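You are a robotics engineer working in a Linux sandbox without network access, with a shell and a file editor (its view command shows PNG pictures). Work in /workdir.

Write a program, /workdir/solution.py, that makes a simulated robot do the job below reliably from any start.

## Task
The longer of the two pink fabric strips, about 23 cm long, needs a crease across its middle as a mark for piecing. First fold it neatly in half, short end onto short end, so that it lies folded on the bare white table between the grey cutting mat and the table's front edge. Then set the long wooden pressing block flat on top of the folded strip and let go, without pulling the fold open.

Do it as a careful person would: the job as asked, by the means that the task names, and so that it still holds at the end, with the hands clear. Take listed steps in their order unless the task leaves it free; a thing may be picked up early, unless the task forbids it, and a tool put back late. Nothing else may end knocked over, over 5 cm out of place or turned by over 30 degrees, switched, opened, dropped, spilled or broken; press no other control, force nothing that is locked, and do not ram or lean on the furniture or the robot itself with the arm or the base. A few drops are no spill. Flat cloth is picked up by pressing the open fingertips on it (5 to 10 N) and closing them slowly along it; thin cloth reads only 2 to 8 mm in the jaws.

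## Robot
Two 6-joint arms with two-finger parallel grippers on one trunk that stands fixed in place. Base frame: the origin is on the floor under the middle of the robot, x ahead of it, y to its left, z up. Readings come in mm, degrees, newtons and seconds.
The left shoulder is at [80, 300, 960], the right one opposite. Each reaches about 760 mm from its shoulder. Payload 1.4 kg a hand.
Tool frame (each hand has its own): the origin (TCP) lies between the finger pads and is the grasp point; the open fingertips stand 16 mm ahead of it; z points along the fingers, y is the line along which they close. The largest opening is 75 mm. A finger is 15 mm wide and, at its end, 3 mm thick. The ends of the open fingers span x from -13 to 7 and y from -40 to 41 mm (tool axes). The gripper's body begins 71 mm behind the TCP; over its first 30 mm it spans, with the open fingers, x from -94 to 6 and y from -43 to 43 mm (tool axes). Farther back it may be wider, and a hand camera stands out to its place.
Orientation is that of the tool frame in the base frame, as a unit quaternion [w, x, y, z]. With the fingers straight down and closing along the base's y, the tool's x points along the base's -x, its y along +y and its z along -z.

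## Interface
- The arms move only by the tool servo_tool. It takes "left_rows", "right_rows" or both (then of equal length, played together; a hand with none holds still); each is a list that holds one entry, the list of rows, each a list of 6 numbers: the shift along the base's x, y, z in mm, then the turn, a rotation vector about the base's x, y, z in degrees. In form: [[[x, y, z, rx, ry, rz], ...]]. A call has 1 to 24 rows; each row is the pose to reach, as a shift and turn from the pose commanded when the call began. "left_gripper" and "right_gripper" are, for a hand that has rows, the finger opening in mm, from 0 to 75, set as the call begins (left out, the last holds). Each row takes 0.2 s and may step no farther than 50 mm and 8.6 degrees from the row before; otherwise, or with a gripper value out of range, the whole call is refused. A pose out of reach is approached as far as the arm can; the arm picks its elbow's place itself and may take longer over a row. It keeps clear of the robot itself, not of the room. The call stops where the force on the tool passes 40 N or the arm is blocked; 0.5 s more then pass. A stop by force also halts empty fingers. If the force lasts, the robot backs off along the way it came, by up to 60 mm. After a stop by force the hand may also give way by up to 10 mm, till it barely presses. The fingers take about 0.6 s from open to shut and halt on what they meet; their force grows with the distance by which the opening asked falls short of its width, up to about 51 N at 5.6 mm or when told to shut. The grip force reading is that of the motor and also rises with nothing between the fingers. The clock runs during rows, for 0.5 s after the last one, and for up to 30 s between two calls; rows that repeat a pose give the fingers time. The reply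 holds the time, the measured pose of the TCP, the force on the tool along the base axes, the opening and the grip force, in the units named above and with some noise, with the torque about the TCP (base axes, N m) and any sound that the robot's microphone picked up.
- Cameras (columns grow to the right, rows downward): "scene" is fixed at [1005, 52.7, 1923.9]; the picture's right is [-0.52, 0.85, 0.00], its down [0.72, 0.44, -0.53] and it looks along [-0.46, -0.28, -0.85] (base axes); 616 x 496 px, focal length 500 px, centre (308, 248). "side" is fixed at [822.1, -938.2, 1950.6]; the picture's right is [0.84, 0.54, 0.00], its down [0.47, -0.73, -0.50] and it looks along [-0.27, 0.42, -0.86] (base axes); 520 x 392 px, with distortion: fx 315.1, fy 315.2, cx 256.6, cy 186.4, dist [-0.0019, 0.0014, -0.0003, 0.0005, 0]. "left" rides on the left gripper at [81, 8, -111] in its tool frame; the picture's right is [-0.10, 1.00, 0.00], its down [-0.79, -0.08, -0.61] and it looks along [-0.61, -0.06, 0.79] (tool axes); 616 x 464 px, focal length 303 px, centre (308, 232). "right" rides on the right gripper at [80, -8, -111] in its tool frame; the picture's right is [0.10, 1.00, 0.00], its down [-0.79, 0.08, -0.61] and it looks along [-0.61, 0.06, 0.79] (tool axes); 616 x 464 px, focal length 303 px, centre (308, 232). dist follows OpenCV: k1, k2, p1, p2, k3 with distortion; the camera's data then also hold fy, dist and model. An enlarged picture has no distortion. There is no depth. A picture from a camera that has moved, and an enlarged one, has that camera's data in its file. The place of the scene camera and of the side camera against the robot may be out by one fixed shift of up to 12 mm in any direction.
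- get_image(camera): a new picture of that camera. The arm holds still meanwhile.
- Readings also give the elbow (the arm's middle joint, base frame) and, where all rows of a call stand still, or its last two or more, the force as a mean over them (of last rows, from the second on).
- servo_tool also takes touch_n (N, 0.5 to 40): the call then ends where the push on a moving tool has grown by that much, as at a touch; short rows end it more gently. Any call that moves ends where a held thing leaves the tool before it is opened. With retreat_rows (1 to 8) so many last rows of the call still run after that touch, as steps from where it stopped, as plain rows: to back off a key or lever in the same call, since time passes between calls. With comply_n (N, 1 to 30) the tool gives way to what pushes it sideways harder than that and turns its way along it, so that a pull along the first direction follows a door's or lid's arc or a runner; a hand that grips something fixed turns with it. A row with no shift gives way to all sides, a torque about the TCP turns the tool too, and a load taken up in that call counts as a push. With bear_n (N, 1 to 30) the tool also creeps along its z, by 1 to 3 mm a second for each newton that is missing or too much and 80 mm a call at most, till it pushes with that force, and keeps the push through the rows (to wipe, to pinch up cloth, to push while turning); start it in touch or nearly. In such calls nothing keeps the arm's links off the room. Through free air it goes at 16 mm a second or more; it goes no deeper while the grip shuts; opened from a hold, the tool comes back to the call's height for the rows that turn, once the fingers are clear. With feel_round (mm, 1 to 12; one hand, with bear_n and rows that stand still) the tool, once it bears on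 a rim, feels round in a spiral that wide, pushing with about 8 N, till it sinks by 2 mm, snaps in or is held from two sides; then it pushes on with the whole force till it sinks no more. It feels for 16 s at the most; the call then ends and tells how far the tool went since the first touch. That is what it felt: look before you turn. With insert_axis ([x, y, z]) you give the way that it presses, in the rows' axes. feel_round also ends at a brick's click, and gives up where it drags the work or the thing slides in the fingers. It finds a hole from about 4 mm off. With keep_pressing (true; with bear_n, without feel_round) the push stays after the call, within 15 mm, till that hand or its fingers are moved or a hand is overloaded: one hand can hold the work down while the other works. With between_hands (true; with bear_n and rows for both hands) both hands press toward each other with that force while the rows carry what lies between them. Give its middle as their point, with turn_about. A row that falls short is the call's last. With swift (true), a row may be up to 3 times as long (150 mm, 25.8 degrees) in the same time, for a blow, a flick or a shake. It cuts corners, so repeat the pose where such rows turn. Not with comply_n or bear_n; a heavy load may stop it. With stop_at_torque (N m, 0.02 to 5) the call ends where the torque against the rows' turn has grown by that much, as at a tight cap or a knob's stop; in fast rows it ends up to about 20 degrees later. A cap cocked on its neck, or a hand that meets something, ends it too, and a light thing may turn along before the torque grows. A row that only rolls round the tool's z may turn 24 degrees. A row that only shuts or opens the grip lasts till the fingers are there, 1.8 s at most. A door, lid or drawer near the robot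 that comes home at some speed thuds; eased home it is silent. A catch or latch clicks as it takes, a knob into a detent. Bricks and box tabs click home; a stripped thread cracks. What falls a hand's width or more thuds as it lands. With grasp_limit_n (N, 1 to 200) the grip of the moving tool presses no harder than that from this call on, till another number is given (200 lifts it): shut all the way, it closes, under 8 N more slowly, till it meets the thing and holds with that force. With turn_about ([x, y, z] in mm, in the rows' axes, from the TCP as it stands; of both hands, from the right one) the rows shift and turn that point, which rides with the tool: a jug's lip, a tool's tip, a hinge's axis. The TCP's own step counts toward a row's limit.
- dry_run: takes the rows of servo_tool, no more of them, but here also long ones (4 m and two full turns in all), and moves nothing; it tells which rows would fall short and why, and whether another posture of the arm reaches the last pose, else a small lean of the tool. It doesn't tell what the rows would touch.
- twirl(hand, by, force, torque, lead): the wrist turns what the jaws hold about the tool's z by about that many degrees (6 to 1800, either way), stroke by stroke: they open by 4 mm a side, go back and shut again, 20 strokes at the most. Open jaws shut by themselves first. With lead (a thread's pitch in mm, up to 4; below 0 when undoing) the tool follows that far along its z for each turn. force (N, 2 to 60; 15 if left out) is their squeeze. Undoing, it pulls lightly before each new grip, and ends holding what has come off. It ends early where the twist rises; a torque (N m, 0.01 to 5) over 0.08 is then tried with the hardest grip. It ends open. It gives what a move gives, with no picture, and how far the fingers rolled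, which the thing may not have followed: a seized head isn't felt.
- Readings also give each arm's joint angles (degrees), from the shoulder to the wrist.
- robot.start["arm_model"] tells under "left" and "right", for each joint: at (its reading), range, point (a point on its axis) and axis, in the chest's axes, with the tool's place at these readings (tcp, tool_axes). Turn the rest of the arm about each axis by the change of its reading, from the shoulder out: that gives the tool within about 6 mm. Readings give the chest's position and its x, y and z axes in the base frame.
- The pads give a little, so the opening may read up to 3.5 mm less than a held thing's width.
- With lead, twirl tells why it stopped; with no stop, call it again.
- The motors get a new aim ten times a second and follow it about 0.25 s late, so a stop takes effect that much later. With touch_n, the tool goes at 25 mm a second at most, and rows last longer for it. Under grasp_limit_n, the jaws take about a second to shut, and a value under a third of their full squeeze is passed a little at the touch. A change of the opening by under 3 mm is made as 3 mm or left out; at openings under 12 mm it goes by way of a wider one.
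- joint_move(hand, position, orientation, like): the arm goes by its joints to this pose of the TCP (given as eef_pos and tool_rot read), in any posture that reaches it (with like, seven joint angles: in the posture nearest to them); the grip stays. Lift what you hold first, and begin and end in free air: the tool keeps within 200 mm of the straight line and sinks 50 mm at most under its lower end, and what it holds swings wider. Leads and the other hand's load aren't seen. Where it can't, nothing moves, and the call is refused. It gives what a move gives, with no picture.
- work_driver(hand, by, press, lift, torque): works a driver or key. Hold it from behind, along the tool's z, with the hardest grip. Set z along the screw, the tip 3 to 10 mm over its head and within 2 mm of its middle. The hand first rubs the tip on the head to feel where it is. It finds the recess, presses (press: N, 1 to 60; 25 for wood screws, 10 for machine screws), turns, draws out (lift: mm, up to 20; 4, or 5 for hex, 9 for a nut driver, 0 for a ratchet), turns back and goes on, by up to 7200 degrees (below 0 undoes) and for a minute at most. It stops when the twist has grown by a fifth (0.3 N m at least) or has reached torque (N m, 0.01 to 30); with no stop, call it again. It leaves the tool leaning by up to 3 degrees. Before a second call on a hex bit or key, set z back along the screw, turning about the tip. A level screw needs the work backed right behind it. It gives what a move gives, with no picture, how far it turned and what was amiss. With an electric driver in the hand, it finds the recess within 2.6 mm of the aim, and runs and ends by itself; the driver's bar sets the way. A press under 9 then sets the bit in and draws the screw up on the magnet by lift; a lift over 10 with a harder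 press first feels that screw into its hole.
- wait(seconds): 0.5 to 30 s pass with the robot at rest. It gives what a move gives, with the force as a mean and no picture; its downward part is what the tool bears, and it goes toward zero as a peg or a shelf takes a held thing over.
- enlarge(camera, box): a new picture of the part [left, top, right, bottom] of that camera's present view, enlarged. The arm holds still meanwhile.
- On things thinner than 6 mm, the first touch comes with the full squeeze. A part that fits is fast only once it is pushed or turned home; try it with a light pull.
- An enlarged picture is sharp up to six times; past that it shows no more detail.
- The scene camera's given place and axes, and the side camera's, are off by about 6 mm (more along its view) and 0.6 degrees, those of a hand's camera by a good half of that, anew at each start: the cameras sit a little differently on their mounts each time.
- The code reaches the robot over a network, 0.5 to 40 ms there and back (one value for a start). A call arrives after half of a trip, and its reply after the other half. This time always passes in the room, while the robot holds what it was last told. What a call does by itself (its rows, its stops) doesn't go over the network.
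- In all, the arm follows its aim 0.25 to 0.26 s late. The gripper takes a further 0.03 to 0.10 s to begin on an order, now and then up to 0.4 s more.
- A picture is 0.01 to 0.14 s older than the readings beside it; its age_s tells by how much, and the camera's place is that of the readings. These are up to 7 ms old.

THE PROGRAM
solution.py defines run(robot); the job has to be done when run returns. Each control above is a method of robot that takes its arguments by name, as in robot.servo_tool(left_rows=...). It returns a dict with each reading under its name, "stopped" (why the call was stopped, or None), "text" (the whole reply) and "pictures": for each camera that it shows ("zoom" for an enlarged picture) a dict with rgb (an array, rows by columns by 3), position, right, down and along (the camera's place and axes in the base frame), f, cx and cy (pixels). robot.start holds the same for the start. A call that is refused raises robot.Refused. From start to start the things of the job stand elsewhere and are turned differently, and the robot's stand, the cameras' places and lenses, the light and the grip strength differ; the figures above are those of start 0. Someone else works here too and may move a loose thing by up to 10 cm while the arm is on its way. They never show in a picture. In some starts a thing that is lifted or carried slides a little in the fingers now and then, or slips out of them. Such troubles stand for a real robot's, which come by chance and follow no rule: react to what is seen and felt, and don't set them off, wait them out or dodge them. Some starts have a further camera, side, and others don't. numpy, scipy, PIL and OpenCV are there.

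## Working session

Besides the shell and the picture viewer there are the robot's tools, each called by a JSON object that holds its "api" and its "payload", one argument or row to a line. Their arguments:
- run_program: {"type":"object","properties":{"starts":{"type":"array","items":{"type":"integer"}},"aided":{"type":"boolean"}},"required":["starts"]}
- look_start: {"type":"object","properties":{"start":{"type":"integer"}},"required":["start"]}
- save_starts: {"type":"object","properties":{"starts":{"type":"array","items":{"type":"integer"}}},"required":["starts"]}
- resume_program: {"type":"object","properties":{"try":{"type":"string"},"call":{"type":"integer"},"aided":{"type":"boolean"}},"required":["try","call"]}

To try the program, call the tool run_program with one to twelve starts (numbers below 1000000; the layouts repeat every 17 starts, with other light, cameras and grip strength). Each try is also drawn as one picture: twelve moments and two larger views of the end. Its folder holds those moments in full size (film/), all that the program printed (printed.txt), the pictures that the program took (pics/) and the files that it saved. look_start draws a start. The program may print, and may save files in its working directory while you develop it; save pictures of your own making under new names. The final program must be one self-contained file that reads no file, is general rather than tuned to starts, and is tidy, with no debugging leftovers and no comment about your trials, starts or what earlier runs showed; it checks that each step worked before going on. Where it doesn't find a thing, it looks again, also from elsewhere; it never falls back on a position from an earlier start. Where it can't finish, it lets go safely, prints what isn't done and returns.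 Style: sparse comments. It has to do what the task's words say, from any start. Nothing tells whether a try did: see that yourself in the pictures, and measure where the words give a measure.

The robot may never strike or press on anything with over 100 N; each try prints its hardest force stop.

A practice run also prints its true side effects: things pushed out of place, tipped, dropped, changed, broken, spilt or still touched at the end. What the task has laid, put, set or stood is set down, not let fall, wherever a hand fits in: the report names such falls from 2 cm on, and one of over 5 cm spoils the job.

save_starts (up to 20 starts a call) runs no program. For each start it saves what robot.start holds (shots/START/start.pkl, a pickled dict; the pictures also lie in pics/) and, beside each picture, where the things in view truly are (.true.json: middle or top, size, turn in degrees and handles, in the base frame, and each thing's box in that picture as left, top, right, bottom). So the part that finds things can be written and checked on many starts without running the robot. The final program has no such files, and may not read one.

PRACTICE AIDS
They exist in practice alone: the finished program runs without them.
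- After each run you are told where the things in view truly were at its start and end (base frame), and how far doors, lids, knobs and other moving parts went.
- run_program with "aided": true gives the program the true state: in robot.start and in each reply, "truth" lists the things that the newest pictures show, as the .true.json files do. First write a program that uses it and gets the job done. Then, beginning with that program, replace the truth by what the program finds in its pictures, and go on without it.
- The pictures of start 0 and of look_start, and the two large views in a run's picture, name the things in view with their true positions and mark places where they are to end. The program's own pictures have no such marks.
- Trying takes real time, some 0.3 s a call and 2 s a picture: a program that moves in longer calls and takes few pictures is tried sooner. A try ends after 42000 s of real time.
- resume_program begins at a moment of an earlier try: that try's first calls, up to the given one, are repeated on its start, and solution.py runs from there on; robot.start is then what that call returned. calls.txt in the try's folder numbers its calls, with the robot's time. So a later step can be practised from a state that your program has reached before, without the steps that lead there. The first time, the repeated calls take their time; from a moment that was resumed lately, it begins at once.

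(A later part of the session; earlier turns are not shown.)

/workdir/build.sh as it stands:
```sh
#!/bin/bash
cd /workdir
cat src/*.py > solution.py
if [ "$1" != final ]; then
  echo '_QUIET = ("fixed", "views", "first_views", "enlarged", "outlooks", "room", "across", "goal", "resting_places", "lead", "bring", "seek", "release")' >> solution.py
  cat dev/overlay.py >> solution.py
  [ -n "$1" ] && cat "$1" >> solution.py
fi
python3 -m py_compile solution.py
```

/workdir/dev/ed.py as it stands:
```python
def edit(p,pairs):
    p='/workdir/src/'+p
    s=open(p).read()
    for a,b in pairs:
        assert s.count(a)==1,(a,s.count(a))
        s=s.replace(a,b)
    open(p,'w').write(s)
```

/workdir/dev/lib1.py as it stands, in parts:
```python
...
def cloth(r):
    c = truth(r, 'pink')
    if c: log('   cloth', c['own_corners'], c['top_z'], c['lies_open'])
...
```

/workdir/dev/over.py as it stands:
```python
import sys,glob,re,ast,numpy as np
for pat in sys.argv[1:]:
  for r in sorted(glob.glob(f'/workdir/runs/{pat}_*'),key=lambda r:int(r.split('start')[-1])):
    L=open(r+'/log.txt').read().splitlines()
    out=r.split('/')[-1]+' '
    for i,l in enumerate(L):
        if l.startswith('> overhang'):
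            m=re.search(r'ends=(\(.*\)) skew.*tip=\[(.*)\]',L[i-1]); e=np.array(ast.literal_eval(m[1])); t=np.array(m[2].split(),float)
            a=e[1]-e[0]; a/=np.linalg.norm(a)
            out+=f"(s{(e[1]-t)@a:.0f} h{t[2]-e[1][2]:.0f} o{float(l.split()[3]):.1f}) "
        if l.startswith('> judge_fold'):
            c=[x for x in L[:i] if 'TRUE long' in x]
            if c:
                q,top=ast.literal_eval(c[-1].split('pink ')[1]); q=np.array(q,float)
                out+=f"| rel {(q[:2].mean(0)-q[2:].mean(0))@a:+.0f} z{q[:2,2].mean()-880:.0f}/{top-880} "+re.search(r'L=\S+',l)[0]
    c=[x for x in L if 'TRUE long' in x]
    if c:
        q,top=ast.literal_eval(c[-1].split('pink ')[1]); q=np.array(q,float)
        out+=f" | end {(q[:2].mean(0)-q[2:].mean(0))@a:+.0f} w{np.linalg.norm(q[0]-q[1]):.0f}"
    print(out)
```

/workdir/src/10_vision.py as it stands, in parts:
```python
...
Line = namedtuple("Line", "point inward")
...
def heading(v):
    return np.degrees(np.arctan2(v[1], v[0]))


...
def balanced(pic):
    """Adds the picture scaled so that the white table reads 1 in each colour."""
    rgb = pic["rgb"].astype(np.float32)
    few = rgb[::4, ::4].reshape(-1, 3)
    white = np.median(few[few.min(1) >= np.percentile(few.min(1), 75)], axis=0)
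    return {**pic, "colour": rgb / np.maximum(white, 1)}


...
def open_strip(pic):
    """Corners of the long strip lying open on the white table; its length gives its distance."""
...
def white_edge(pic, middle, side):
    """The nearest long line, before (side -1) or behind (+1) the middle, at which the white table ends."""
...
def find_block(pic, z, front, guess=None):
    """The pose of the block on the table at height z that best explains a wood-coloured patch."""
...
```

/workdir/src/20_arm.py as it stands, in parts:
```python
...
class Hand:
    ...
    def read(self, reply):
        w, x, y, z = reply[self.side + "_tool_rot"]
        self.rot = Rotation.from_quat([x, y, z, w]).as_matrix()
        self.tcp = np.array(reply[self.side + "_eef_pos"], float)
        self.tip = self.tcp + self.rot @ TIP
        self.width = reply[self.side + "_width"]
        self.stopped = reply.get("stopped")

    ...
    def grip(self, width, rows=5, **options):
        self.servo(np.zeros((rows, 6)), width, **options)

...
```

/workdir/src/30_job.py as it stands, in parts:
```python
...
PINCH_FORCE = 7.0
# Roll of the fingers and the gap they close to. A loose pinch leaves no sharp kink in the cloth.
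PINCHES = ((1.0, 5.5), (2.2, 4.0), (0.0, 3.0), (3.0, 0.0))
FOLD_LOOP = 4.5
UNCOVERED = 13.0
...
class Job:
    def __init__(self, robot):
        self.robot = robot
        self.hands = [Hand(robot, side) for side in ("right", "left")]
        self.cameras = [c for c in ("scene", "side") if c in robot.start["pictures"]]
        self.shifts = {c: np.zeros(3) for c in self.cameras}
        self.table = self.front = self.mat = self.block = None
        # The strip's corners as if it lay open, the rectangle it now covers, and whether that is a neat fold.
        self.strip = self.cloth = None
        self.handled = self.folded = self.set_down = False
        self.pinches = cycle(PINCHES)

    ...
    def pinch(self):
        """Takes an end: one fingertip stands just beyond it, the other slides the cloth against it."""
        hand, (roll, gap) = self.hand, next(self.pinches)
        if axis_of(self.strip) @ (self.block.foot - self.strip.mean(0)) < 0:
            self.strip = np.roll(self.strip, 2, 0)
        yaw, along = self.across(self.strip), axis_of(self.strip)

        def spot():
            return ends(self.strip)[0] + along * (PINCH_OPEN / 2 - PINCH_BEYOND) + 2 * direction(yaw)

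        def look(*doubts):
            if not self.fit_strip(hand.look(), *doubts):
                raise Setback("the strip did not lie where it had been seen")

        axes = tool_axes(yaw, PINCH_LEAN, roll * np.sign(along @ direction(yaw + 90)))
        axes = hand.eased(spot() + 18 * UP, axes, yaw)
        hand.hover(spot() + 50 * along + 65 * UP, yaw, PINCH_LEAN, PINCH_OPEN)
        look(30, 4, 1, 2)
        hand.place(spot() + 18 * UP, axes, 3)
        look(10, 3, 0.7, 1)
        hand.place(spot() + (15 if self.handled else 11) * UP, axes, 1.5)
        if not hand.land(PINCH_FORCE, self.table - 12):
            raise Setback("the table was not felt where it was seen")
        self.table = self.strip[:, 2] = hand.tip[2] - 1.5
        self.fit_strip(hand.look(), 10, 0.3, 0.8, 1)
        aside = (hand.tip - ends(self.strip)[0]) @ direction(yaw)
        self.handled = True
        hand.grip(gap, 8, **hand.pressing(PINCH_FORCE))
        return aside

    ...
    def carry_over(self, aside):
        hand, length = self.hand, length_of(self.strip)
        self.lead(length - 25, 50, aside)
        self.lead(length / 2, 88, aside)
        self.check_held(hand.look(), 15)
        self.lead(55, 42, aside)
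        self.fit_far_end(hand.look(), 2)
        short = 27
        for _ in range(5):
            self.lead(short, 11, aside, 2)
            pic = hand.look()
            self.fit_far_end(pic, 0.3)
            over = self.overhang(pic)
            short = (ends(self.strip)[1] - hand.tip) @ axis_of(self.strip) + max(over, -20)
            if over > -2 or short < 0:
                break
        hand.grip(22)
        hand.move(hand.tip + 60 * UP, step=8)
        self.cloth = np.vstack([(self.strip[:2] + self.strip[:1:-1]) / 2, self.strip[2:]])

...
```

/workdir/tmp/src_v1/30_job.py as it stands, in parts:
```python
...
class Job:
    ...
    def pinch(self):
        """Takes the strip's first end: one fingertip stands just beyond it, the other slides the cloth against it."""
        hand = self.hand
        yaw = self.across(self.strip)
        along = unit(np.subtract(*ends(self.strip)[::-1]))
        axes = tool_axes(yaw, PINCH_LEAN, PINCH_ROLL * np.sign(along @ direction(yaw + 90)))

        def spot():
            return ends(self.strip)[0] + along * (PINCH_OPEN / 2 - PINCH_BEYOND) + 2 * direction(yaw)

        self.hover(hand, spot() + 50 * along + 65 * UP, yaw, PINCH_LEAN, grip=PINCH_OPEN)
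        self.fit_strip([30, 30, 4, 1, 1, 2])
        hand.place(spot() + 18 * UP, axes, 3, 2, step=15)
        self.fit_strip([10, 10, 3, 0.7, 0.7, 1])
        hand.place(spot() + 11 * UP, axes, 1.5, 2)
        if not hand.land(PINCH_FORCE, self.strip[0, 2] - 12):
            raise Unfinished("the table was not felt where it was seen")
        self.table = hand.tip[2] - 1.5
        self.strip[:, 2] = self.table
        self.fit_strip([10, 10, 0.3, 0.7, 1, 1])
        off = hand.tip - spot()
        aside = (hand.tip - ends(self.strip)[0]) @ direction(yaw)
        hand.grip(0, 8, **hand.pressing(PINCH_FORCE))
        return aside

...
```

{"api": "run_program", "payload": {
  "starts": [240,241,242,243,244,245,246,247,248,249,250,251],
  "aided": true
}}

```text
start 240: the program ran to its end; ended at 63 s after 60 calls; force stops 0; side effects: none; picture: runs/019_start240/film.png
truly, at the start (base frame, mm): long pink fabric strip middle [470.0, -318.0, 880.0], its own corners [[458.0, -436.0, 880.0], [520.0, -425.0, 880.0], [482.0, -204.0, 880.0], [420.0, -207.0, 880.0]], 100% lying open; cutting table front strip top [425.0, -500.0, 880.0], turned -90.0 degrees; wooden pressing clapper middle [396.0, -117.0, 900.0], turned -15.0 degrees
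truly, at the end (base frame, mm): long pink fabric strip middle [455.0, -260.0, 880.0], its own corners [[414.0, -211.0, 881.0], [476.0, -202.0, 881.0], [477.0, -206.0, 880.0], [415.0, -209.0, 880.0]], 52% lying open; cutting table front strip top [425.0, -500.0, 880.0], turned -90.0 degrees; wooden pressing clapper middle [455.0, -263.0, 901.0], turned -79.0 degrees

start 241: the program ran to its end; ended at 91 s after 80 calls; force stops 0; side effects: none; picture: runs/019_start241/film.png
truly, at the start (base frame, mm): long pink fabric strip middle [470.0, -318.0, 880.0], its own corners [[458.0, -436.0, 880.0], [520.0, -425.0, 880.0], [482.0, -204.0, 880.0], [420.0, -207.0, 880.0]], 100% lying open; cutting table front strip top [425.0, -500.0, 880.0], turned -90.0 degrees; wooden pressing clapper middle [422.0, -86.0, 900.0], turned -86.0 degrees
truly, at the end (base frame, mm): long pink fabric strip middle [432.0, -268.0, 880.0], its own corners [[386.0, -220.0, 881.0], [447.0, -204.0, 881.0], [452.0, -215.0, 880.0], [390.0, -222.0, 880.0]], 55% lying open; cutting table front strip top [425.0, -500.0, 880.0], turned -90.0 degrees; wooden pressing clapper middle [435.0, -282.0, 901.0], turned -76.0 degrees
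! make_room: Setback('the right arm was stopped in row 4 (right hand): the held thing left the tool; the commanded pose is now the

start 242: the program ran to its end; ended at 68 s after 65 calls; force stops 0; side effects: none; picture: runs/019_start242/film.png
truly, at the start (base frame, mm): long pink fabric strip middle [470.0, -318.0, 880.0], its own corners [[458.0, -436.0, 880.0], [520.0, -425.0, 880.0], [482.0, -204.0, 880.0], [420.0, -207.0, 880.0]], 100% lying open; cutting table front strip top [425.0, -500.0, 880.0], turned -90.0 degrees; wooden pressing clapper middle [492.0, -92.0, 900.0], turned -103.0 degrees
truly, at the end (base frame, mm): long pink fabric strip middle [453.0, -287.0, 880.0], its own corners [[412.0, -241.0, 881.0], [474.0, -230.0, 881.0], [472.0, -228.0, 880.0], [410.0, -232.0, 880.0]], 56% lying open; cutting table front strip top [425.0, -500.0, 880.0], turned -90.0 degrees; wooden pressing clapper middle [455.0, -286.0, 901.0], turned -81.0 degrees

start 243: the program ran to its end; ended at 70 s after 60 calls; force stops 0; side effects: none; picture: runs/019_start243/film.png
truly, at the start (base frame, mm): long pink fabric strip middle [470.0, -318.0, 880.0], its own corners [[458.0, -436.0, 880.0], [520.0, -425.0, 880.0], [482.0, -204.0, 880.0], [420.0, -207.0, 880.0]], 100% lying open; cutting table front strip top [425.0, -500.0, 880.0], turned -90.0 degrees; wooden pressing clapper middle [500.0, -15.0, 900.0], turned 92.0 degrees
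truly, at the end (base frame, mm): long pink fabric strip middle [458.0, -264.0, 880.0], its own corners [[420.0, -214.0, 881.0], [482.0, -208.0, 881.0], [481.0, -209.0, 880.0], [419.0, -210.0, 880.0]], 53% lying open; cutting table front strip top [425.0, -500.0, 880.0], turned -90.0 degrees; wooden pressing clapper middle [461.0, -268.0, 901.0], turned 98.0 degrees

start 244: the program ran to its end; ended at 72 s after 65 calls; force stops 0; side effects: none; picture: runs/019_start244/film.png
truly, at the start (base frame, mm): long pink fabric strip middle [470.0, -318.0, 880.0], its own corners [[458.0, -436.0, 880.0], [520.0, -425.0, 880.0], [482.0, -204.0, 880.0], [420.0, -207.0, 880.0]], 100% lying open; cutting table front strip top [425.0, -500.0, 880.0], turned -90.0 degrees; wooden pressing clapper middle [435.0, -34.0, 900.0], turned -99.0 degrees
truly, at the end (base frame, mm): long pink fabric strip middle [448.0, -271.0, 880.0], its own corners [[405.0, -229.0, 882.0], [466.0, -214.0, 881.0], [464.0, -212.0, 880.0], [402.0, -219.0, 880.0]], 56% lying open; cutting table front strip top [425.0, -500.0, 880.0], turned -90.0 degrees; wooden pressing clapper middle [452.0, -274.0, 901.0], turned -78.0 degrees

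start 245: the program ran to its end; ended at 67 s after 60 calls; force stops 0; side effects: none; picture: runs/019_start245/film.png
truly, at the start (base frame, mm): long pink fabric strip middle [470.0, -318.0, 880.0], its own corners [[458.0, -436.0, 880.0], [520.0, -425.0, 880.0], [482.0, -204.0, 880.0], [420.0, -207.0, 880.0]], 100% lying open; cutting table front strip top [425.0, -500.0, 880.0], turned -90.0 degrees; wooden pressing clapper middle [467.0, -68.0, 900.0], turned -92.0 degrees
truly, at the end (base frame, mm): long pink fabric strip middle [439.0, -270.0, 880.0], its own corners [[392.0, -231.0, 881.0], [451.0, -211.0, 881.0], [454.0, -213.0, 880.0], [393.0, -222.0, 880.0]], 53% lying open; cutting table front strip top [425.0, -500.0, 880.0], turned -90.0 degrees; wooden pressing clapper middle [441.0, -280.0, 901.0], turned -71.0 degrees

start 246: the program ran to its end; ended at 67 s after 59 calls; force stops 0; side effects: none; picture: runs/019_start246/film.png
truly, at the start (base frame, mm): long pink fabric strip middle [470.0, -368.0, 880.0], its own corners [[458.0, -486.0, 880.0], [520.0, -475.0, 880.0], [482.0, -254.0, 880.0], [420.0, -257.0, 880.0]], 100% lying open; cutting table front strip top [425.0, -550.0, 880.0], turned -90.0 degrees; wooden pressing clapper middle [443.0, -65.0, 900.0], turned 87.0 degrees
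truly, at the end (base frame, mm): long pink fabric strip middle [452.0, -314.0, 880.0], its own corners [[413.0, -263.0, 881.0], [475.0, -256.0, 881.0], [475.0, -259.0, 880.0], [412.0, -262.0, 880.0]], 53% lying open; cutting table front strip top [425.0, -550.0, 880.0], turned -90.0 degrees; wooden pressing clapper middle [454.0, -322.0, 901.0], turned 99.0 degrees

start 247: the program ran to its end; ended at 90 s after 85 calls; force stops 0; side effects: none; picture: runs/019_start247/film.png
truly, at the start (base frame, mm): long pink fabric strip middle [470.0, -318.0, 880.0], its own corners [[458.0, -436.0, 880.0], [520.0, -425.0, 880.0], [482.0, -204.0, 880.0], [420.0, -207.0, 880.0]], 100% lying open; cutting table front strip top [425.0, -500.0, 880.0], turned -90.0 degrees; wooden pressing clapper middle [438.0, 1.0, 900.0], turned -72.0 degrees
truly, at the end (base frame, mm): long pink fabric strip middle [426.0, -265.0, 880.0], its own corners [[378.0, -222.0, 881.0], [436.0, -200.0, 881.0], [442.0, -210.0, 880.0], [381.0, -221.0, 880.0]], 55% lying open; cutting table front strip top [425.0, -500.0, 880.0], turned -90.0 degrees; wooden pressing clapper middle [421.0, -266.0, 901.0], turned 108.0 degrees
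! carry_over: Setback('the right arm was stopped in row 4 (right hand): the held thing left the tool; the commanded pose is now th

start 248: the program ran to its end; ended at 73 s after 68 calls; force stops 0; side effects: none; picture: runs/019_start248/film.png
truly, at the start (base frame, mm): long pink fabric strip middle [470.0, -318.0, 880.0], its own corners [[458.0, -436.0, 880.0], [520.0, -425.0, 880.0], [482.0, -204.0, 880.0], [420.0, -207.0, 880.0]], 100% lying open; cutting table front strip top [425.0, -500.0, 880.0], turned -90.0 degrees; wooden pressing clapper middle [473.0, -34.0, 900.0], turned 83.0 degrees
truly, at the end (base frame, mm): long pink fabric strip middle [455.0, -262.0, 880.0], its own corners [[415.0, -214.0, 881.0], [477.0, -204.0, 881.0], [477.0, -208.0, 880.0], [415.0, -210.0, 880.0]], 52% lying open; cutting table front strip top [425.0, -500.0, 880.0], turned -90.0 degrees; wooden pressing clapper middle [456.0, -269.0, 901.0], turned 100.0 degrees

start 249: the program ran to its end; ended at 70 s after 69 calls; force stops 0; side effects: none; picture: runs/019_start249/film.png
truly, at the start (base frame, mm): long pink fabric strip middle [470.0, -318.0, 880.0], its own corners [[458.0, -436.0, 880.0], [520.0, -425.0, 880.0], [482.0, -204.0, 880.0], [420.0, -207.0, 880.0]], 100% lying open; cutting table front strip top [425.0, -500.0, 880.0], turned -90.0 degrees; wooden pressing clapper middle [372.0, -133.0, 900.0], turned 99.0 degrees
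truly, at the end (base frame, mm): long pink fabric strip middle [463.0, -286.0, 880.0], its own corners [[412.0, -244.0, 881.0], [470.0, -220.0, 881.0], [474.0, -231.0, 880.0], [414.0, -246.0, 880.0]], 56% lying open; cutting table front strip top [425.0, -500.0, 880.0], turned -90.0 degrees; wooden pressing clapper middle [470.0, -294.0, 901.0], turned 111.0 degrees

start 250: the program ran to its end; ended at 75 s after 76 calls; force stops 0; side effects: none; picture: runs/019_start250/film.png
truly, at the start (base frame, mm): long pink fabric strip middle [470.0, -268.0, 880.0], its own corners [[458.0, -386.0, 880.0], [520.0, -375.0, 880.0], [482.0, -154.0, 880.0], [420.0, -157.0, 880.0]], 100% lying open; cutting table front strip top [425.0, -450.0, 880.0], turned -90.0 degrees; wooden pressing clapper middle [400.0, -48.0, 900.0], turned -165.0 degrees
truly, at the end (base frame, mm): long pink fabric strip middle [459.0, -212.0, 880.0], its own corners [[422.0, -157.0, 881.0], [484.0, -150.0, 881.0], [482.0, -161.0, 880.0], [420.0, -162.0, 880.0]], 57% lying open; cutting table front strip top [425.0, -450.0, 880.0], turned -90.0 degrees; wooden pressing clapper middle [464.0, -217.0, 901.0], turned -82.0 degrees

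start 251: the program ran to its end; ended at 93 s after 80 calls; force stops 0; side effects: none; picture: runs/019_start251/film.png
truly, at the start (base frame, mm): long pink fabric strip middle [470.0, -318.0, 880.0], its own corners [[458.0, -436.0, 880.0], [520.0, -425.0, 880.0], [482.0, -204.0, 880.0], [420.0, -207.0, 880.0]], 100% lying open; cutting table front strip top [425.0, -500.0, 880.0], turned -90.0 degrees; wooden pressing clapper middle [388.0, -99.0, 900.0], turned 107.0 degrees
truly, at the end (base frame, mm): long pink fabric strip middle [461.0, -288.0, 880.0], its own corners [[422.0, -240.0, 881.0], [484.0, -230.0, 881.0], [483.0, -234.0, 880.0], [420.0, -235.0, 880.0]], 53% lying open; cutting table front strip top [425.0, -500.0, 880.0], turned -90.0 degrees; wooden pressing clapper middle [462.0, -294.0, 901.0], turned 100.0 degrees
! carry_block: Setback('the right arm was stopped in row 6 (right hand): the held thing left the tool; the commanded pose is now t
```

```bash
cd /workdir && python3 dev/summ.py 019; python3 dev/over.py 019; python3 tmp/t14.py 019 >/dev/null
```

```text
019_start240 L2  corners 2,4 w 63/62 01-23 along +1 side +1 top 881 | blk z901 tilt 0 along +1 side -1 | J:T L=-2.2 W=-1.4 pinch1 take1
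019_start241 L3  corners 4,12 w 63/62 01-23 along +7 side +3 top 881 | blk z901 tilt 0 along -11 side -0 | J:T L=1.3 W=-0.4 pinch2 take1
019_start242 L4  corners 9,3 w 63/62 01-23 along -6 side -1 top 881 | blk z901 tilt 0 along +3 side +5 | J:T L=1.3 W=1.5 pinch1 take1
019_start243 L5  corners 4,1 w 62/62 01-23 along -2 side -1 top 881 | blk z901 tilt 0 along -1 side +2 | J:T L=-0.9 W=1.3 pinch1 take1 REACH1
019_start244 L6  corners 10,3 w 63/62 01-23 along -6 side -1 top 882 | blk z901 tilt 0 along -0 side +6 | J:T L=2.1 W=1.7 pinch1 take1
019_start245 L7  corners 9,4 w 62/62 01-23 along -3 side +3 top 881 | blk z901 tilt 0 along -6 side -2 | J:T L=0.8 W=-0.5 pinch1 take1 REACH1
019_start246 L8  corners 1,3 w 62/63 01-23 along +1 side -1 top 881 | blk z901 tilt 0 along -5 side +0 | J:T L=-2.0 W=1.1 pinch1 take1
019_start247 L9  corners 3,12 w 62/62 01-23 along +6 side +3 top 881 | blk z901 tilt 0 along +4 side -5 | J:T L=-1.8 W=-1.5 pinch2 take1
019_start248 L10 corners 4,4 w 63/62 01-23 along +0 side +0 top 881 | blk z901 tilt 0 along -3 side -1 | J:T L=-0.8 W=0.3 pinch1 take1
019_start249 L11 corners 3,12 w 63/62 01-23 along +7 side +0 top 881 | blk z901 tilt 0 along -7 side +5 | J:T L=-2.9 W=-1.9 pinch1 take1
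019_start250 L12 corners 5,11 w 62/62 01-23 along +8 side -3 top 881 | blk z901 tilt 0 along -3 side +4 | J:T L=-2.6 W=1.7 pinch1 take1
019_start251 L13 corners 5,4 w 63/63 01-23 along -1 side -1 top 881 | blk z901 tilt 0 along -3 side -1 | J:T L=-1.4 W=2.3 T L=-1.7 W=1.0 pinch1 take2
019_start240 (s25 h13 o2.8) | rel -5 z10/13 L=-2.2 | end +1 w63
019_start241 (s24 h13 o-6.8) (s20 h10 o-6.3) (s13 h10 o0.3) | rel +2 z12/14 L=1.3 | end +7 w63
019_start242 (s28 h12 o-4.4) (s25 h12 o-1.3) | rel -9 z10/13 L=1.3 | end -6 w63
019_start243 (s26 h12 o2.6) | rel -7 z10/13 L=-0.9 | end -2 w62
019_start244 (s27 h13 o-1.5) | rel -10 z10/12 L=2.1 | end -6 w63
019_start245 (s26 h12 o-2.4) (s24 h12 o-0.6) | rel -8 z10/13 L=0.8 | end -3 w62
019_start246 (s26 h14 o3.5) | rel -6 z10/13 L=-2.0 | end +1 w62
019_start247 (s25 h13 o-6.4) (s20 h10 o-3.4) (s16 h10 o1.3) | rel -1 z12/13 L=-1.8 | end +6 w62
019_start248 (s26 h13 o-2.4) (s23 h13 o0.4) | rel -6 z10/13 L=-0.8 | end +0 w63
019_start249 (s24 h10 o-5.2) (s20 h10 o-3.1) (s17 h11 o2.1) | rel -0 z12/14 L=-2.9 | end +7 w63
019_start250 (s28 h9 o-6.0) (s22 h11 o-3.9) (s19 h12 o1.1) | rel -2 z10/13 L=-2.6 | end +8 w62
019_start251 (s25 h11 o0.0) | rel -6 z10/12 L=-1.4| rel -6 z10/12 L=-1.7 | end -1 w63
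```

```bash
cd /workdir; for s in 241 247; do echo == $s; grep -m1 -B7 -A9 "^! " runs/019_start$s/log.txt | cut -c1-150; grep "> pinch" runs/019_start$s/log.txt | cut -c1-140; done; for s in 240 243 246 249 242 245; do grep -m1 -A3 "> pinch" runs/019_start$s/log.txt | grep -o "w=.*" | head -1;  grep -m1 -B2 "> pinch" runs/019_start$s/log.txt | grep -o "g=.*w=.*"; done
```

```text
== 241
  #16 get_image right
> fit_strip -> True ends=([489.2, -425.7, 878.6], [449.1, -199.2, 878.6]) skew=[ 1.5 -3.   0. ] tip=[ 490.3 -415.8  880.1]
  #17 t=15.3 r n=8 d=[0. 0. 0. 0. 0. 0.] g=3.0 b=7.0 tcp=[486.9, -414.3, 895.3] F=[5.26, -1.93, 8.94] w=3.3/4.4  
    TRUE long pink ([[463, -433, 886], [514, -428, 880], [453, -218, 880], [392, -231, 880]], 902)
> pinch -> 2.85 ends=([489.2, -425.7, 878.6], [449.1, -199.2, 878.6]) skew=[ 1.5 -3.   0. ] tip=[ 490.2 -413.6  879.7]
  #18 t=16.9 r n=4 d=[ 0.  0. 29.  0.  0.  0.] g=None b=None tcp=[479.6, -412.5, 901.5] F=[0.2, -0.3, 0.5] w=2.6/0.0  stopped in row 4 (right hand): t
    TRUE long pink ([[458, -435, 886], [507, -424, 885], [455, -212, 880], [393, -221, 880]], 895)
! make_room: Setback('the right arm was stopped in row 4 (right hand): the held thing left the tool; the commanded pose is now the measured one')
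  #19 t=18.6 r n=5 d=[0. 0. 0. 0. 0. 0.] g=22.6 b=None tcp=[479.5, -412.7, 901.4] F=[0.1, -0.04, -0.07] w=22.4/0.2  
    TRUE long pink ([[456, -441, 880], [512, -427, 882], [455, -212, 880], [393, -221, 880]], 889)
  #20 t=20.8 r n=8 d=[ 0.   0.  72.9  0.   0.   0. ] g=None b=None tcp=[478.8, -412.8, 975.8] F=[-0.6, -0.2, -1.0] w=22.4/0.0  
    TRUE long pink ([[455, -441, 880], [512, -428, 882], [455, -212, 880], [393, -221, 880]], 889)
> let_go -> None 
  #21 t=22.1 r n=4 d=[-33.4  93.2  31.   -2.   -0.    0. ] g=75.0 b=None tcp=[448.6, -319.0, 1001.6] F=[1.8, -0.1, 0.1] w=74.9/0.0  
  #22 get_image right
> fit_strip -> True ends=([487.8, -430.6, 878.6], [425.5, -217.1, 878.6]) skew=[ 1.  -3.8  0. ] tip=[ 451.4 -318.6  985.8]
> study_cloth -> (pic, mask) 
> pinch -> 2.85 ends=([489.2, -425.7, 878.6], [449.1, -199.2, 878.6]) skew=[ 1.5 -3.   0. ] tip=[ 490.2 -413.6  879.7]
> pinch -> -0.30 ends=([484.7, -428.2, 878.2], [422.4, -215.6, 878.2]) skew=[ 1.2 -3.3  0. ] tip=[ 482.1 -416.6  879.6]
== 247
> fit_strip -> True ends=([489.4, -426.7, 878.4], [450.3, -200.0, 878.4]) skew=[-0.2 -3.3  0. ] tip=[ 489.  -417.6  879.9]
  #16 t=14.3 r n=8 d=[0. 0. 0. 0. 0. 0.] g=3.0 b=7.0 tcp=[486.0, -417.2, 895.2] F=[4.86, -1.64, 9.37] w=3.4/4.1  
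    TRUE long pink ([[471, -442, 883], [516, -431, 881], [476, -215, 880], [414, -221, 880]], 890)
> pinch -> 1.20 ends=([489.4, -426.7, 878.4], [450.3, -200.0, 878.4]) skew=[-0.2 -3.3  0. ] tip=[ 489.2 -416.   879.6]
> make_room -> None 
  #17 t=15.9 r n=6 d=[-2.1 14.6 49.  -1.4  2.7  0.1] g=None b=None tcp=[477.7, -410.3, 900.8] F=[-0.1, -0.3, -0.1] w=2.7/0.1  stopped in row 4 (right 
    TRUE long pink ([[456, -433, 888], [507, -423, 882], [477, -206, 880], [415, -208, 880]], 894)
! carry_over: Setback('the right arm was stopped in row 4 (right hand): the held thing left the tool; the commanded pose is now the measured one')
  #18 t=17.6 r n=5 d=[0. 0. 0. 0. 0. 0.] g=22.7 b=None tcp=[477.6, -410.6, 900.8] F=[0.1, -0.2, -0.25] w=22.8/0.1  
    TRUE long pink ([[453, -436, 883], [510, -427, 881], [477, -206, 880], [415, -208, 880]], 889)
  #19 t=19.8 r n=8 d=[ 0.  -0.  73.4  0.   0.   0. ] g=None b=None tcp=[477.2, -409.7, 976.1] F=[-11.1, 2.8, -4.7] w=22.8/0.0  
> let_go -> None 
  #20 t=21.1 r n=4 d=[-32.3  87.8  30.2  -1.1  -2.4   0.3] g=75.0 b=None tcp=[447.6, -322.8, 1001.2] F=[4.8, -0.2, 2.2] w=75.1/0.0  
  #21 get_image right
> fit_strip -> True ends=([482.3, -429.5, 878.4], [446.5, -206.4, 878.4]) skew=[-0.4 -3.6  0. ] tip=[ 450.3 -322.   985.5]
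> study_cloth -> (pic, mask) 
  #22 t=22.5 r n=3 d=[ 25.  -48.9 -42.    0.1   1.5  -0.8] g=26.0 b=None tcp=[467.6, -370.1, 964.4] F=[-10.0, 2.0, -3.8] w=25.5/0.0  
> pinch -> 1.20 ends=([489.4, -426.7, 878.4], [450.3, -200.0, 878.4]) skew=[-0.2 -3.3  0. ] tip=[ 489.2 -416.   879.6]
> pinch -> -1.36 ends=([481.9, -426.1, 878.4], [446.6, -204.0, 878.4]) skew=[-0.4 -2.9  0. ] tip=[ 478.9 -414.5  879.9]
w=[ 2.1 -5.  -2.2] tip=[ 488.8 -415.6  879.4]
g=0.0 b=7.0 tcp=[486.5, -416.3, 895.2] F=[4.93, -1.86, 8.89] w=1.5/57.9  
w=[1.  0.4 0.1] tip=[ 488.3 -422.8  882.7]
g=0.0 b=7.0 tcp=[484.1, -423.3, 898.1] F=[4.68, -1.24, 8.83] w=1.4/50.8  
w=[ 3.5 -1.  -0.3] tip=[ 490.9 -470.6  881.6]
g=0.0 b=7.0 tcp=[487.2, -470.7, 897.2] F=[4.99, -1.21, 9.33] w=1.4/53.9  
w=[-0.1 -4.3  4.9] tip=[ 488.4 -416.3  878.9]
g=0.0 b=7.0 tcp=[485.4, -417.1, 894.6] F=[5.2, -1.74, 8.7] w=1.6/52.1  
w=[1.7 0.9 1.3] tip=[ 489.9 -422.5  883.7]
g=4.0 b=7.0 tcp=[485.7, -422.8, 899.1] F=[5.26, -1.21, 8.75] w=3.8/3.3  
w=[-1.1 -1.4 -2.5] tip=[ 491.3 -420.3  881. ]
g=4.0 b=7.0 tcp=[487.5, -421.7, 896.5] F=[4.32, -0.87, 8.78] w=3.0/0.2  
```

```bash
cd /workdir && PYTHONPATH=dev python3 - <<'E'
from ed import edit
edit('30_job.py',[
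("""# Roll of the fingers and the gap they close to. A loose pinch leaves no sharp kink in the cloth.
PINCHES = ((1.0, 5.5), (2.2, 4.0), (0.0, 3.0), (3.0, 0.0))
""","""PINCH_ROLLS = (1.0, 2.2, 0.0, 3.0)
"""),
("self.pinches = cycle(PINCHES)","self.rolls = cycle(PINCH_ROLLS)"),
("hand, (roll, gap) = self.hand, next(self.pinches)","hand, roll = self.hand, next(self.rolls)"),
("hand.grip(gap, 8,","hand.grip(0, 8,"),
("short = 27\n","short = 30\n"),
])
E
cat > tmp/t15.py <<'E'
import pickle,numpy as np
exec(open('src/10_vision.py').read())
front=Line(np.array([301.,-316,880]),X)
for n in list(range(20))+list(range(100,140)):
    s=pickle.load(open(f'shots/{n}/start.pkl','rb')); p=balanced(s['pictures']['scene'])
    q=open_strip(p); m=np.array([470,-318+{8:-50,12:50}.get(n%17,0),880.])
    f,b=white_edge(p,m,-1),white_edge(p,m,1); k=find_block(p,880,f or front)
    bad=[w for w,c in (('strip',q is None),('z',q is not None and abs(q[0,2]-880)>22),('front',f is None or abs(f.point[0]-300)>25),('mat',b is None or abs(b.point[0]-566)>25),('block',k is None or k.score<0.65)) if c]
    if bad: print(n,bad,None if q is None else q[0,2].round(),f and f.point.round(),b and b.point.round(),k and round(k.score,2))
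E
python3 tmp/t15.py
cat > dev/p_noside.py <<'E'
_init = Job.__init__
def _init2(self, robot):
    _init(self, robot)
    self.cameras = ["scene"]
Job.__init__ = _init2
E
./build.sh dev/p_noside.py
```

```text
2 ['z'] 838.0 [ 301. -321.  880.] [ 557. -318.  880.] 0.78
3 ['z'] 853.0 [ 311. -318.  880.] [ 569. -318.  880.] 0.75
4 ['strip', 'front'] None [ 155. -318.  880.] [ 555. -318.  880.] 0.75
9 ['z'] 854.0 [ 323. -321.  880.] [ 579. -318.  880.] 0.86
11 ['z'] 857.0 [ 321. -321.  880.] [ 579. -318.  880.] 0.86
12 ['z', 'front'] 853.0 [ 333. -268.  880.] [ 583. -268.  880.] 0.75
13 ['strip'] None [ 311. -318.  880.] [ 573. -320.  880.] 0.85
16 ['z'] 858.0 [ 309. -318.  880.] [ 567. -316.  880.] 0.74
19 ['z', 'front'] 852.0 [ 333. -318.  880.] [ 587. -318.  880.] 0.84
100 ['z', 'front'] 848.0 [ 327. -320.  880.] [ 581. -316.  880.] 0.76
102 ['z'] 848.0 [ 307. -318.  880.] [ 569. -320.  880.] 0.81
103 ['z'] 847.0 [ 307. -318.  880.] [ 563. -318.  880.] 0.76
105 ['z', 'front', 'mat', 'block'] 845.0 [ 343. -320.  880.] [ 595. -316.  880.] 0.62
108 ['z'] 856.0 [ 323. -318.  880.] [ 577. -318.  880.] 0.74
118 ['z'] 852.0 [ 307. -321.  880.] [ 565. -318.  880.] 0.8
122 ['z'] 830.0 [ 315. -321.  880.] [ 571. -318.  880.] 0.7
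123 ['z'] 855.0 [ 315. -315.  880.] [ 571. -320.  880.] 0.71
125 ['z'] 835.0 [ 301. -315.  880.] [ 561. -320.  880.] 0.73
131 ['front'] 878.0 None [ 571. -268.  880.] 0.7
136 ['z'] 856.0 [ 309. -315.  880.] [ 567. -318.  880.] 0.87
138 ['block'] 872.0 [ 303. -318.  880.] [ 565. -318.  880.] 0.56
```

```bash
cd /workdir && cat > tmp/t16.py <<'E'
import pickle,numpy as np,glob
exec(open('src/10_vision.py').read())
for r in sorted(glob.glob('runs/01[89]_*')):
    n=int(r.split('start')[-1]); P=pickle.load(open(r+'/pics.pkl','rb'))
    p=balanced(P[1][1]); m=np.array([470,-318+{8:-50,12:50}.get(n%17,0),880.])
    f,b=white_edge(p,m,-1),white_edge(p,m,1)
    print(n,f and (f.point[0].round(),round(heading(f.inward))),b and (b.point[0].round(),round(heading(-b.inward))),end=' | ')
E
python3 tmp/t16.py | sed 's/np.float64//g'
```

```text
223 None ((561.0), 1) | 224 None ((565.0), 1) | 230 None ((561.0), 0) | 231 None ((563.0), 0) | 232 None ((557.0), 0) | 233 None ((563.0), 0) | 234 None ((557.0), 1) | 235 None ((569.0), -1) | 236 None ((565.0), 1) | 237 None ((561.0), 0) | 240 None ((557.0), 0) | 241 None ((561.0), 1) | 242 None ((571.0), 0) | 243 None ((567.0), 0) | 244 None ((567.0), 0) | 245 None ((563.0), 0) | 246 None ((563.0), 0) | 247 None ((557.0), 0) | 248 None ((561.0), 0) | 249 None ((561.0), 1) | 250 None ((563.0), 0) | 251 None ((559.0), 0) | 
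```

{"api": "run_program", "payload": {
  "starts": [4,13,105,122,131,138],
  "aided": true
}}

```text
start 4: the program ran to its end; ended at 102 s after 88 calls; force stops 0; side effects: none; picture: runs/020_start4/film.png
truly, at the start (base frame, mm): long pink fabric strip middle [470.0, -318.0, 880.0], its own corners [[458.0, -436.0, 880.0], [520.0, -425.0, 880.0], [482.0, -204.0, 880.0], [420.0, -207.0, 880.0]], 100% lying open; cutting table front strip top [425.0, -500.0, 880.0], turned -90.0 degrees; wooden pressing clapper middle [492.0, -92.0, 900.0], turned -103.0 degrees
truly, at the end (base frame, mm): long pink fabric strip middle [435.0, -322.0, 880.0], its own corners [[385.0, -274.0, 880.0], [446.0, -256.0, 881.0], [460.0, -273.0, 880.0], [398.0, -276.0, 880.0]], 57% lying open; cutting table front strip top [425.0, -500.0, 880.0], turned -90.0 degrees; wooden pressing clapper middle [438.0, -334.0, 901.0], turned -72.0 degrees
! carry_block: Setback('the right arm was stopped in row 5 (right hand): the held thing left the tool; the commanded pose is now t

start 13: the program ran to its end; ended at 76 s after 73 calls; force stops 0; side effects: none; picture: runs/020_start13/film.png
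truly, at the start (base frame, mm): long pink fabric strip middle [470.0, -318.0, 880.0], its own corners [[458.0, -436.0, 880.0], [520.0, -425.0, 880.0], [482.0, -204.0, 880.0], [420.0, -207.0, 880.0]], 100% lying open; cutting table front strip top [425.0, -500.0, 880.0], turned -90.0 degrees; wooden pressing clapper middle [388.0, -99.0, 900.0], turned 107.0 degrees
truly, at the end (base frame, mm): long pink fabric strip middle [459.0, -284.0, 880.0], its own corners [[415.0, -236.0, 881.0], [476.0, -221.0, 881.0], [478.0, -231.0, 880.0], [416.0, -236.0, 880.0]], 55% lying open; cutting table front strip top [425.0, -500.0, 880.0], turned -90.0 degrees; wooden pressing clapper middle [459.0, -297.0, 901.0], turned -79.0 degrees

start 105: the program ran to its end; ended at 75 s after 71 calls; force stops 0; side effects: none; picture: runs/020_start105/film.png
truly, at the start (base frame, mm): long pink fabric strip middle [470.0, -318.0, 880.0], its own corners [[458.0, -436.0, 880.0], [520.0, -425.0, 880.0], [482.0, -204.0, 880.0], [420.0, -207.0, 880.0]], 100% lying open; cutting table front strip top [425.0, -500.0, 880.0], turned -90.0 degrees; wooden pressing clapper middle [422.0, -86.0, 900.0], turned -86.0 degrees
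truly, at the end (base frame, mm): long pink fabric strip middle [457.0, -290.0, 880.0], its own corners [[416.0, -242.0, 881.0], [478.0, -230.0, 881.0], [479.0, -236.0, 880.0], [417.0, -239.0, 880.0]], 53% lying open; cutting table front strip top [425.0, -500.0, 880.0], turned -90.0 degrees; wooden pressing clapper middle [460.0, -299.0, 901.0], turned -78.0 degrees

start 122: the program ran to its end; ended at 84 s after 77 calls; force stops 0; side effects: none; picture: runs/020_start122/film.png
truly, at the start (base frame, mm): long pink fabric strip middle [470.0, -318.0, 880.0], its own corners [[458.0, -436.0, 880.0], [520.0, -425.0, 880.0], [482.0, -204.0, 880.0], [420.0, -207.0, 880.0]], 100% lying open; cutting table front strip top [425.0, -500.0, 880.0], turned -90.0 degrees; wooden pressing clapper middle [422.0, -86.0, 900.0], turned -86.0 degrees
truly, at the end (base frame, mm): long pink fabric strip middle [441.0, -297.0, 880.0], its own corners [[390.0, -258.0, 881.0], [447.0, -232.0, 881.0], [451.0, -241.0, 880.0], [390.0, -258.0, 880.0]], 55% lying open; cutting table front strip top [425.0, -500.0, 880.0], turned -90.0 degrees; wooden pressing clapper middle [439.0, -297.0, 901.0], turned 112.0 degrees
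! take_block: Setback('the block was moved')

start 131: the program ran to its end; ended at 76 s after 72 calls; force stops 0; side effects: none; picture: runs/020_start131/film.png
truly, at the start (base frame, mm): long pink fabric strip middle [470.0, -268.0, 880.0], its own corners [[458.0, -386.0, 880.0], [520.0, -375.0, 880.0], [482.0, -154.0, 880.0], [420.0, -157.0, 880.0]], 100% lying open; cutting table front strip top [425.0, -450.0, 880.0], turned -90.0 degrees; wooden pressing clapper middle [400.0, -48.0, 900.0], turned -165.0 degrees
truly, at the end (base frame, mm): long pink fabric strip middle [459.0, -220.0, 880.0], its own corners [[424.0, -171.0, 881.0], [486.0, -167.0, 881.0], [484.0, -163.0, 880.0], [421.0, -160.0, 880.0]], 56% lying open; cutting table front strip top [425.0, -450.0, 880.0], turned -90.0 degrees; wooden pressing clapper middle [461.0, -220.0, 901.0], turned -85.0 degrees

start 138: the program ran to its end; ended at 60 s after 59 calls; force stops 0; side effects: none; picture: runs/020_start138/film.png
truly, at the start (base frame, mm): long pink fabric strip middle [470.0, -318.0, 880.0], its own corners [[458.0, -436.0, 880.0], [520.0, -425.0, 880.0], [482.0, -204.0, 880.0], [420.0, -207.0, 880.0]], 100% lying open; cutting table front strip top [425.0, -500.0, 880.0], turned -90.0 degrees; wooden pressing clapper middle [396.0, -117.0, 900.0], turned -15.0 degrees
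truly, at the end (base frame, mm): long pink fabric strip middle [436.0, -269.0, 880.0], its own corners [[387.0, -232.0, 881.0], [445.0, -209.0, 881.0], [447.0, -211.0, 880.0], [386.0, -224.0, 880.0]], 54% lying open; cutting table front strip top [425.0, -500.0, 880.0], turned -90.0 degrees; wooden pressing clapper middle [435.0, -273.0, 901.0], turned -68.0 degrees
```

```bash
cd /workdir && python3 dev/summ.py 020; for s in 4 13 131; do echo == $s; sed -n '1,/> survey/p' runs/020_start$s/log.txt | grep -v TRUE | cut -c1-150; done
```

```text
020_start4 L4  corners 13,22 w 64/62 01-23 along +13 side +10 top 881 | blk z901 tilt 0 along -8 side -5 | J:T L=0.7 W=6.2 T L=1.0 W=2.8 pinch1 take2 REACH1
020_start13 L13 corners 1,10 w 63/62 01-23 along +5 side +1 top 881 | blk z901 tilt 0 along -10 side -0 | J:T L=-4.6 W=0.6 pinch1 take1
020_start105 L3  corners 3,6 w 63/62 01-23 along +2 side +1 top 881 | blk z901 tilt 0 along -6 side -1 | J:T L=-2.3 W=-0.8 pinch1 take1
020_start122 L3  corners 0,10 w 63/63 01-23 along +5 side +0 top 881 | blk z901 tilt 0 along +4 side -1 | J:T L=-3.1 W=-0.7 pinch1 take1
020_start131 L12 corners 11,4 w 62/63 01-23 along -8 side -2 top 881 | blk z901 tilt 0 along +2 side +2 | J:T L=2.2 W=1.8 pinch1 take1
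020_start138 L2  corners 8,3 w 62/62 01-23 along -3 side +2 top 881 | blk z901 tilt 0 along +0 side -3 | J:T L=-0.2 W=-1.1 pinch1 take1
== 4
> open_strip -> None 
  #1 get_image scene
> open_strip -> None 
  #2 t=2.4 r n=8 d=[136.6 163.9  -1.5   0.7 -25.    0.4] g=75.0 b=None tcp=[373.1, -300.4, 1035.1] F=[-2.7, -1.4, 0.4] w=75.0/0.1  
  #3 get_image right
  #4 get_image scene
> open_strip -> [[491.0, -206.9, 885.8], [427.7, -208.9, 885.8], [464.7, -439.1, 885.8], [529.5, -430.5, 885.8]] 
> open_strip -> None 
  #5 t=3.8 r n=3 d=[ 78.6 -25.3 -18.7  -1.1  11.1   9.4] g=75.0 b=None tcp=[448.0, -323.0, 1016.5] F=[-10.3, 2.3, -6.0] w=75.0/0.0  
  #6 get_image right
> fit_strip -> True ends=([460.0, -208.4, 880.4], [497.7, -435.3, 880.4]) skew=[ 0.2 -0.5  0.3] tip=[ 451.9 -322.5 1001. ]
> study_cloth -> (pic, mask) 
> white_edge -> ([155.9, -321.9, 880.4], [1.0, 0.0, 0.0]) 
> white_edge -> ([555.9, -321.9, 880.4], [-1.0, -0.0, -0.0]) 
> find_block -> Block([482.2, -118.2, 880.4] yaw -104.6 tilt [ 0. -0.] s 0.74) 
> seek_block -> None 
> survey -> None 
== 13
> open_strip -> None 
  #1 get_image scene
> open_strip -> None 
  #2 t=2.4 r n=8 d=[138.  159.4  -1.5  -0.7 -25.3   0.3] g=75.0 b=None tcp=[371.6, -300.5, 1037.2] F=[0.4, -1.4, 2.9] w=74.9/0.2  
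  #3 get_image right
  #4 get_image scene
> open_strip -> [[474.6, -201.8, 858.7], [415.9, -200.2, 858.7], [444.5, -435.5, 858.7], [500.9, -423.2, 858.7]] 
> open_strip -> [[489.2, -200.0, 880.6], [427.6, -199.4, 880.6], [464.6, -431.2, 880.6], [526.4, -422.2, 880.6]] 
  #5 enlarge scene
> open_strip -> [[491.4, -201.5, 881.6], [429.4, -203.3, 881.6], [466.2, -434.6, 881.6], [528.3, -424.3, 881.6]] 
  #6 t=3.8 r n=3 d=[ 80.7 -19.7 -25.   -1.   11.4   8.8] g=75.0 b=None tcp=[452.6, -317.4, 1012.5] F=[-8.0, 1.5, -5.0] w=74.9/0.0  
  #7 get_image right
> fit_strip -> True ends=([450.9, -204.4, 873.1], [487.8, -431.4, 873.1]) skew=[-0.9 -4.6  1.1] tip=[ 456.5 -316.9  997. ]
> study_cloth -> (pic, mask) 
> white_edge -> ([300.3, -317.9, 873.1], [1.0, 0.0, 0.0]) 
> white_edge -> ([564.3, -319.6, 873.1], [-1.0, 0.0, -0.0]) 
> find_block -> Block([387.6, -92.2, 873.1] yaw 106.5 tilt [0. 0.] s 0.86) 
> seek_block -> None 
> survey -> None 
== 131
> open_strip -> [[486.4, -140.6, 878.5], [424.8, -143.4, 878.5], [463.8, -374.1, 878.5], [525.2, -363.2, 878.5]] 
  #1 enlarge scene
> open_strip -> [[485.5, -146.9, 885.3], [423.2, -149.7, 885.3], [461.8, -380.6, 885.3], [524.2, -369.4, 885.3]] 
  #2 t=2.8 r n=10 d=[209.1 195.4 -18.4   1.2 -13.5  10. ] g=75.0 b=None tcp=[445.0, -267.0, 1017.8] F=[-8.3, -1.0, -4.7] w=74.9/0.1  
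  #3 get_image right
> fit_strip -> True ends=([453.0, -152.0, 877.9], [491.6, -378.7, 877.9]) skew=[-0.8  0.5  3.3] tip=[ 448.8 -266.3 1002.3]
> study_cloth -> (pic, mask) 
> white_edge -> None 
  #4 t=5.5 r n=10 d=[-208.6 -193.1   16.4    2.4    5.4  -55.3] g=75.0 b=None tcp=[241.0, -461.9, 1030.1] F=[3.8, -1.7, 3.3] w=74.9/0.1  
  #5 get_image scene
> white_edge -> None 
  #6 t=7.7 r n=8 d=[132.2 162.2   2.7  -6.9 -15.8  41.9] g=75.0 b=None tcp=[367.5, -300.6, 1035.5] F=[-4.1, -0.6, -2.9] w=74.9/0.1  
  #7 get_image right
  #8 get_image scene
> white_edge -> None 
> white_edge -> ([299.4, -271.4, 877.9], [1.0, 0.0, 0.0]) 
> white_edge -> ([567.3, -265.4, 877.9], [-1.0, -0.0, -0.0]) 
> find_block -> Block([401.8, -40.1, 877.9] yaw -164.6 tilt [ 0. -0.] s 0.68) 
> seek_block -> None 
> survey -> None 
```

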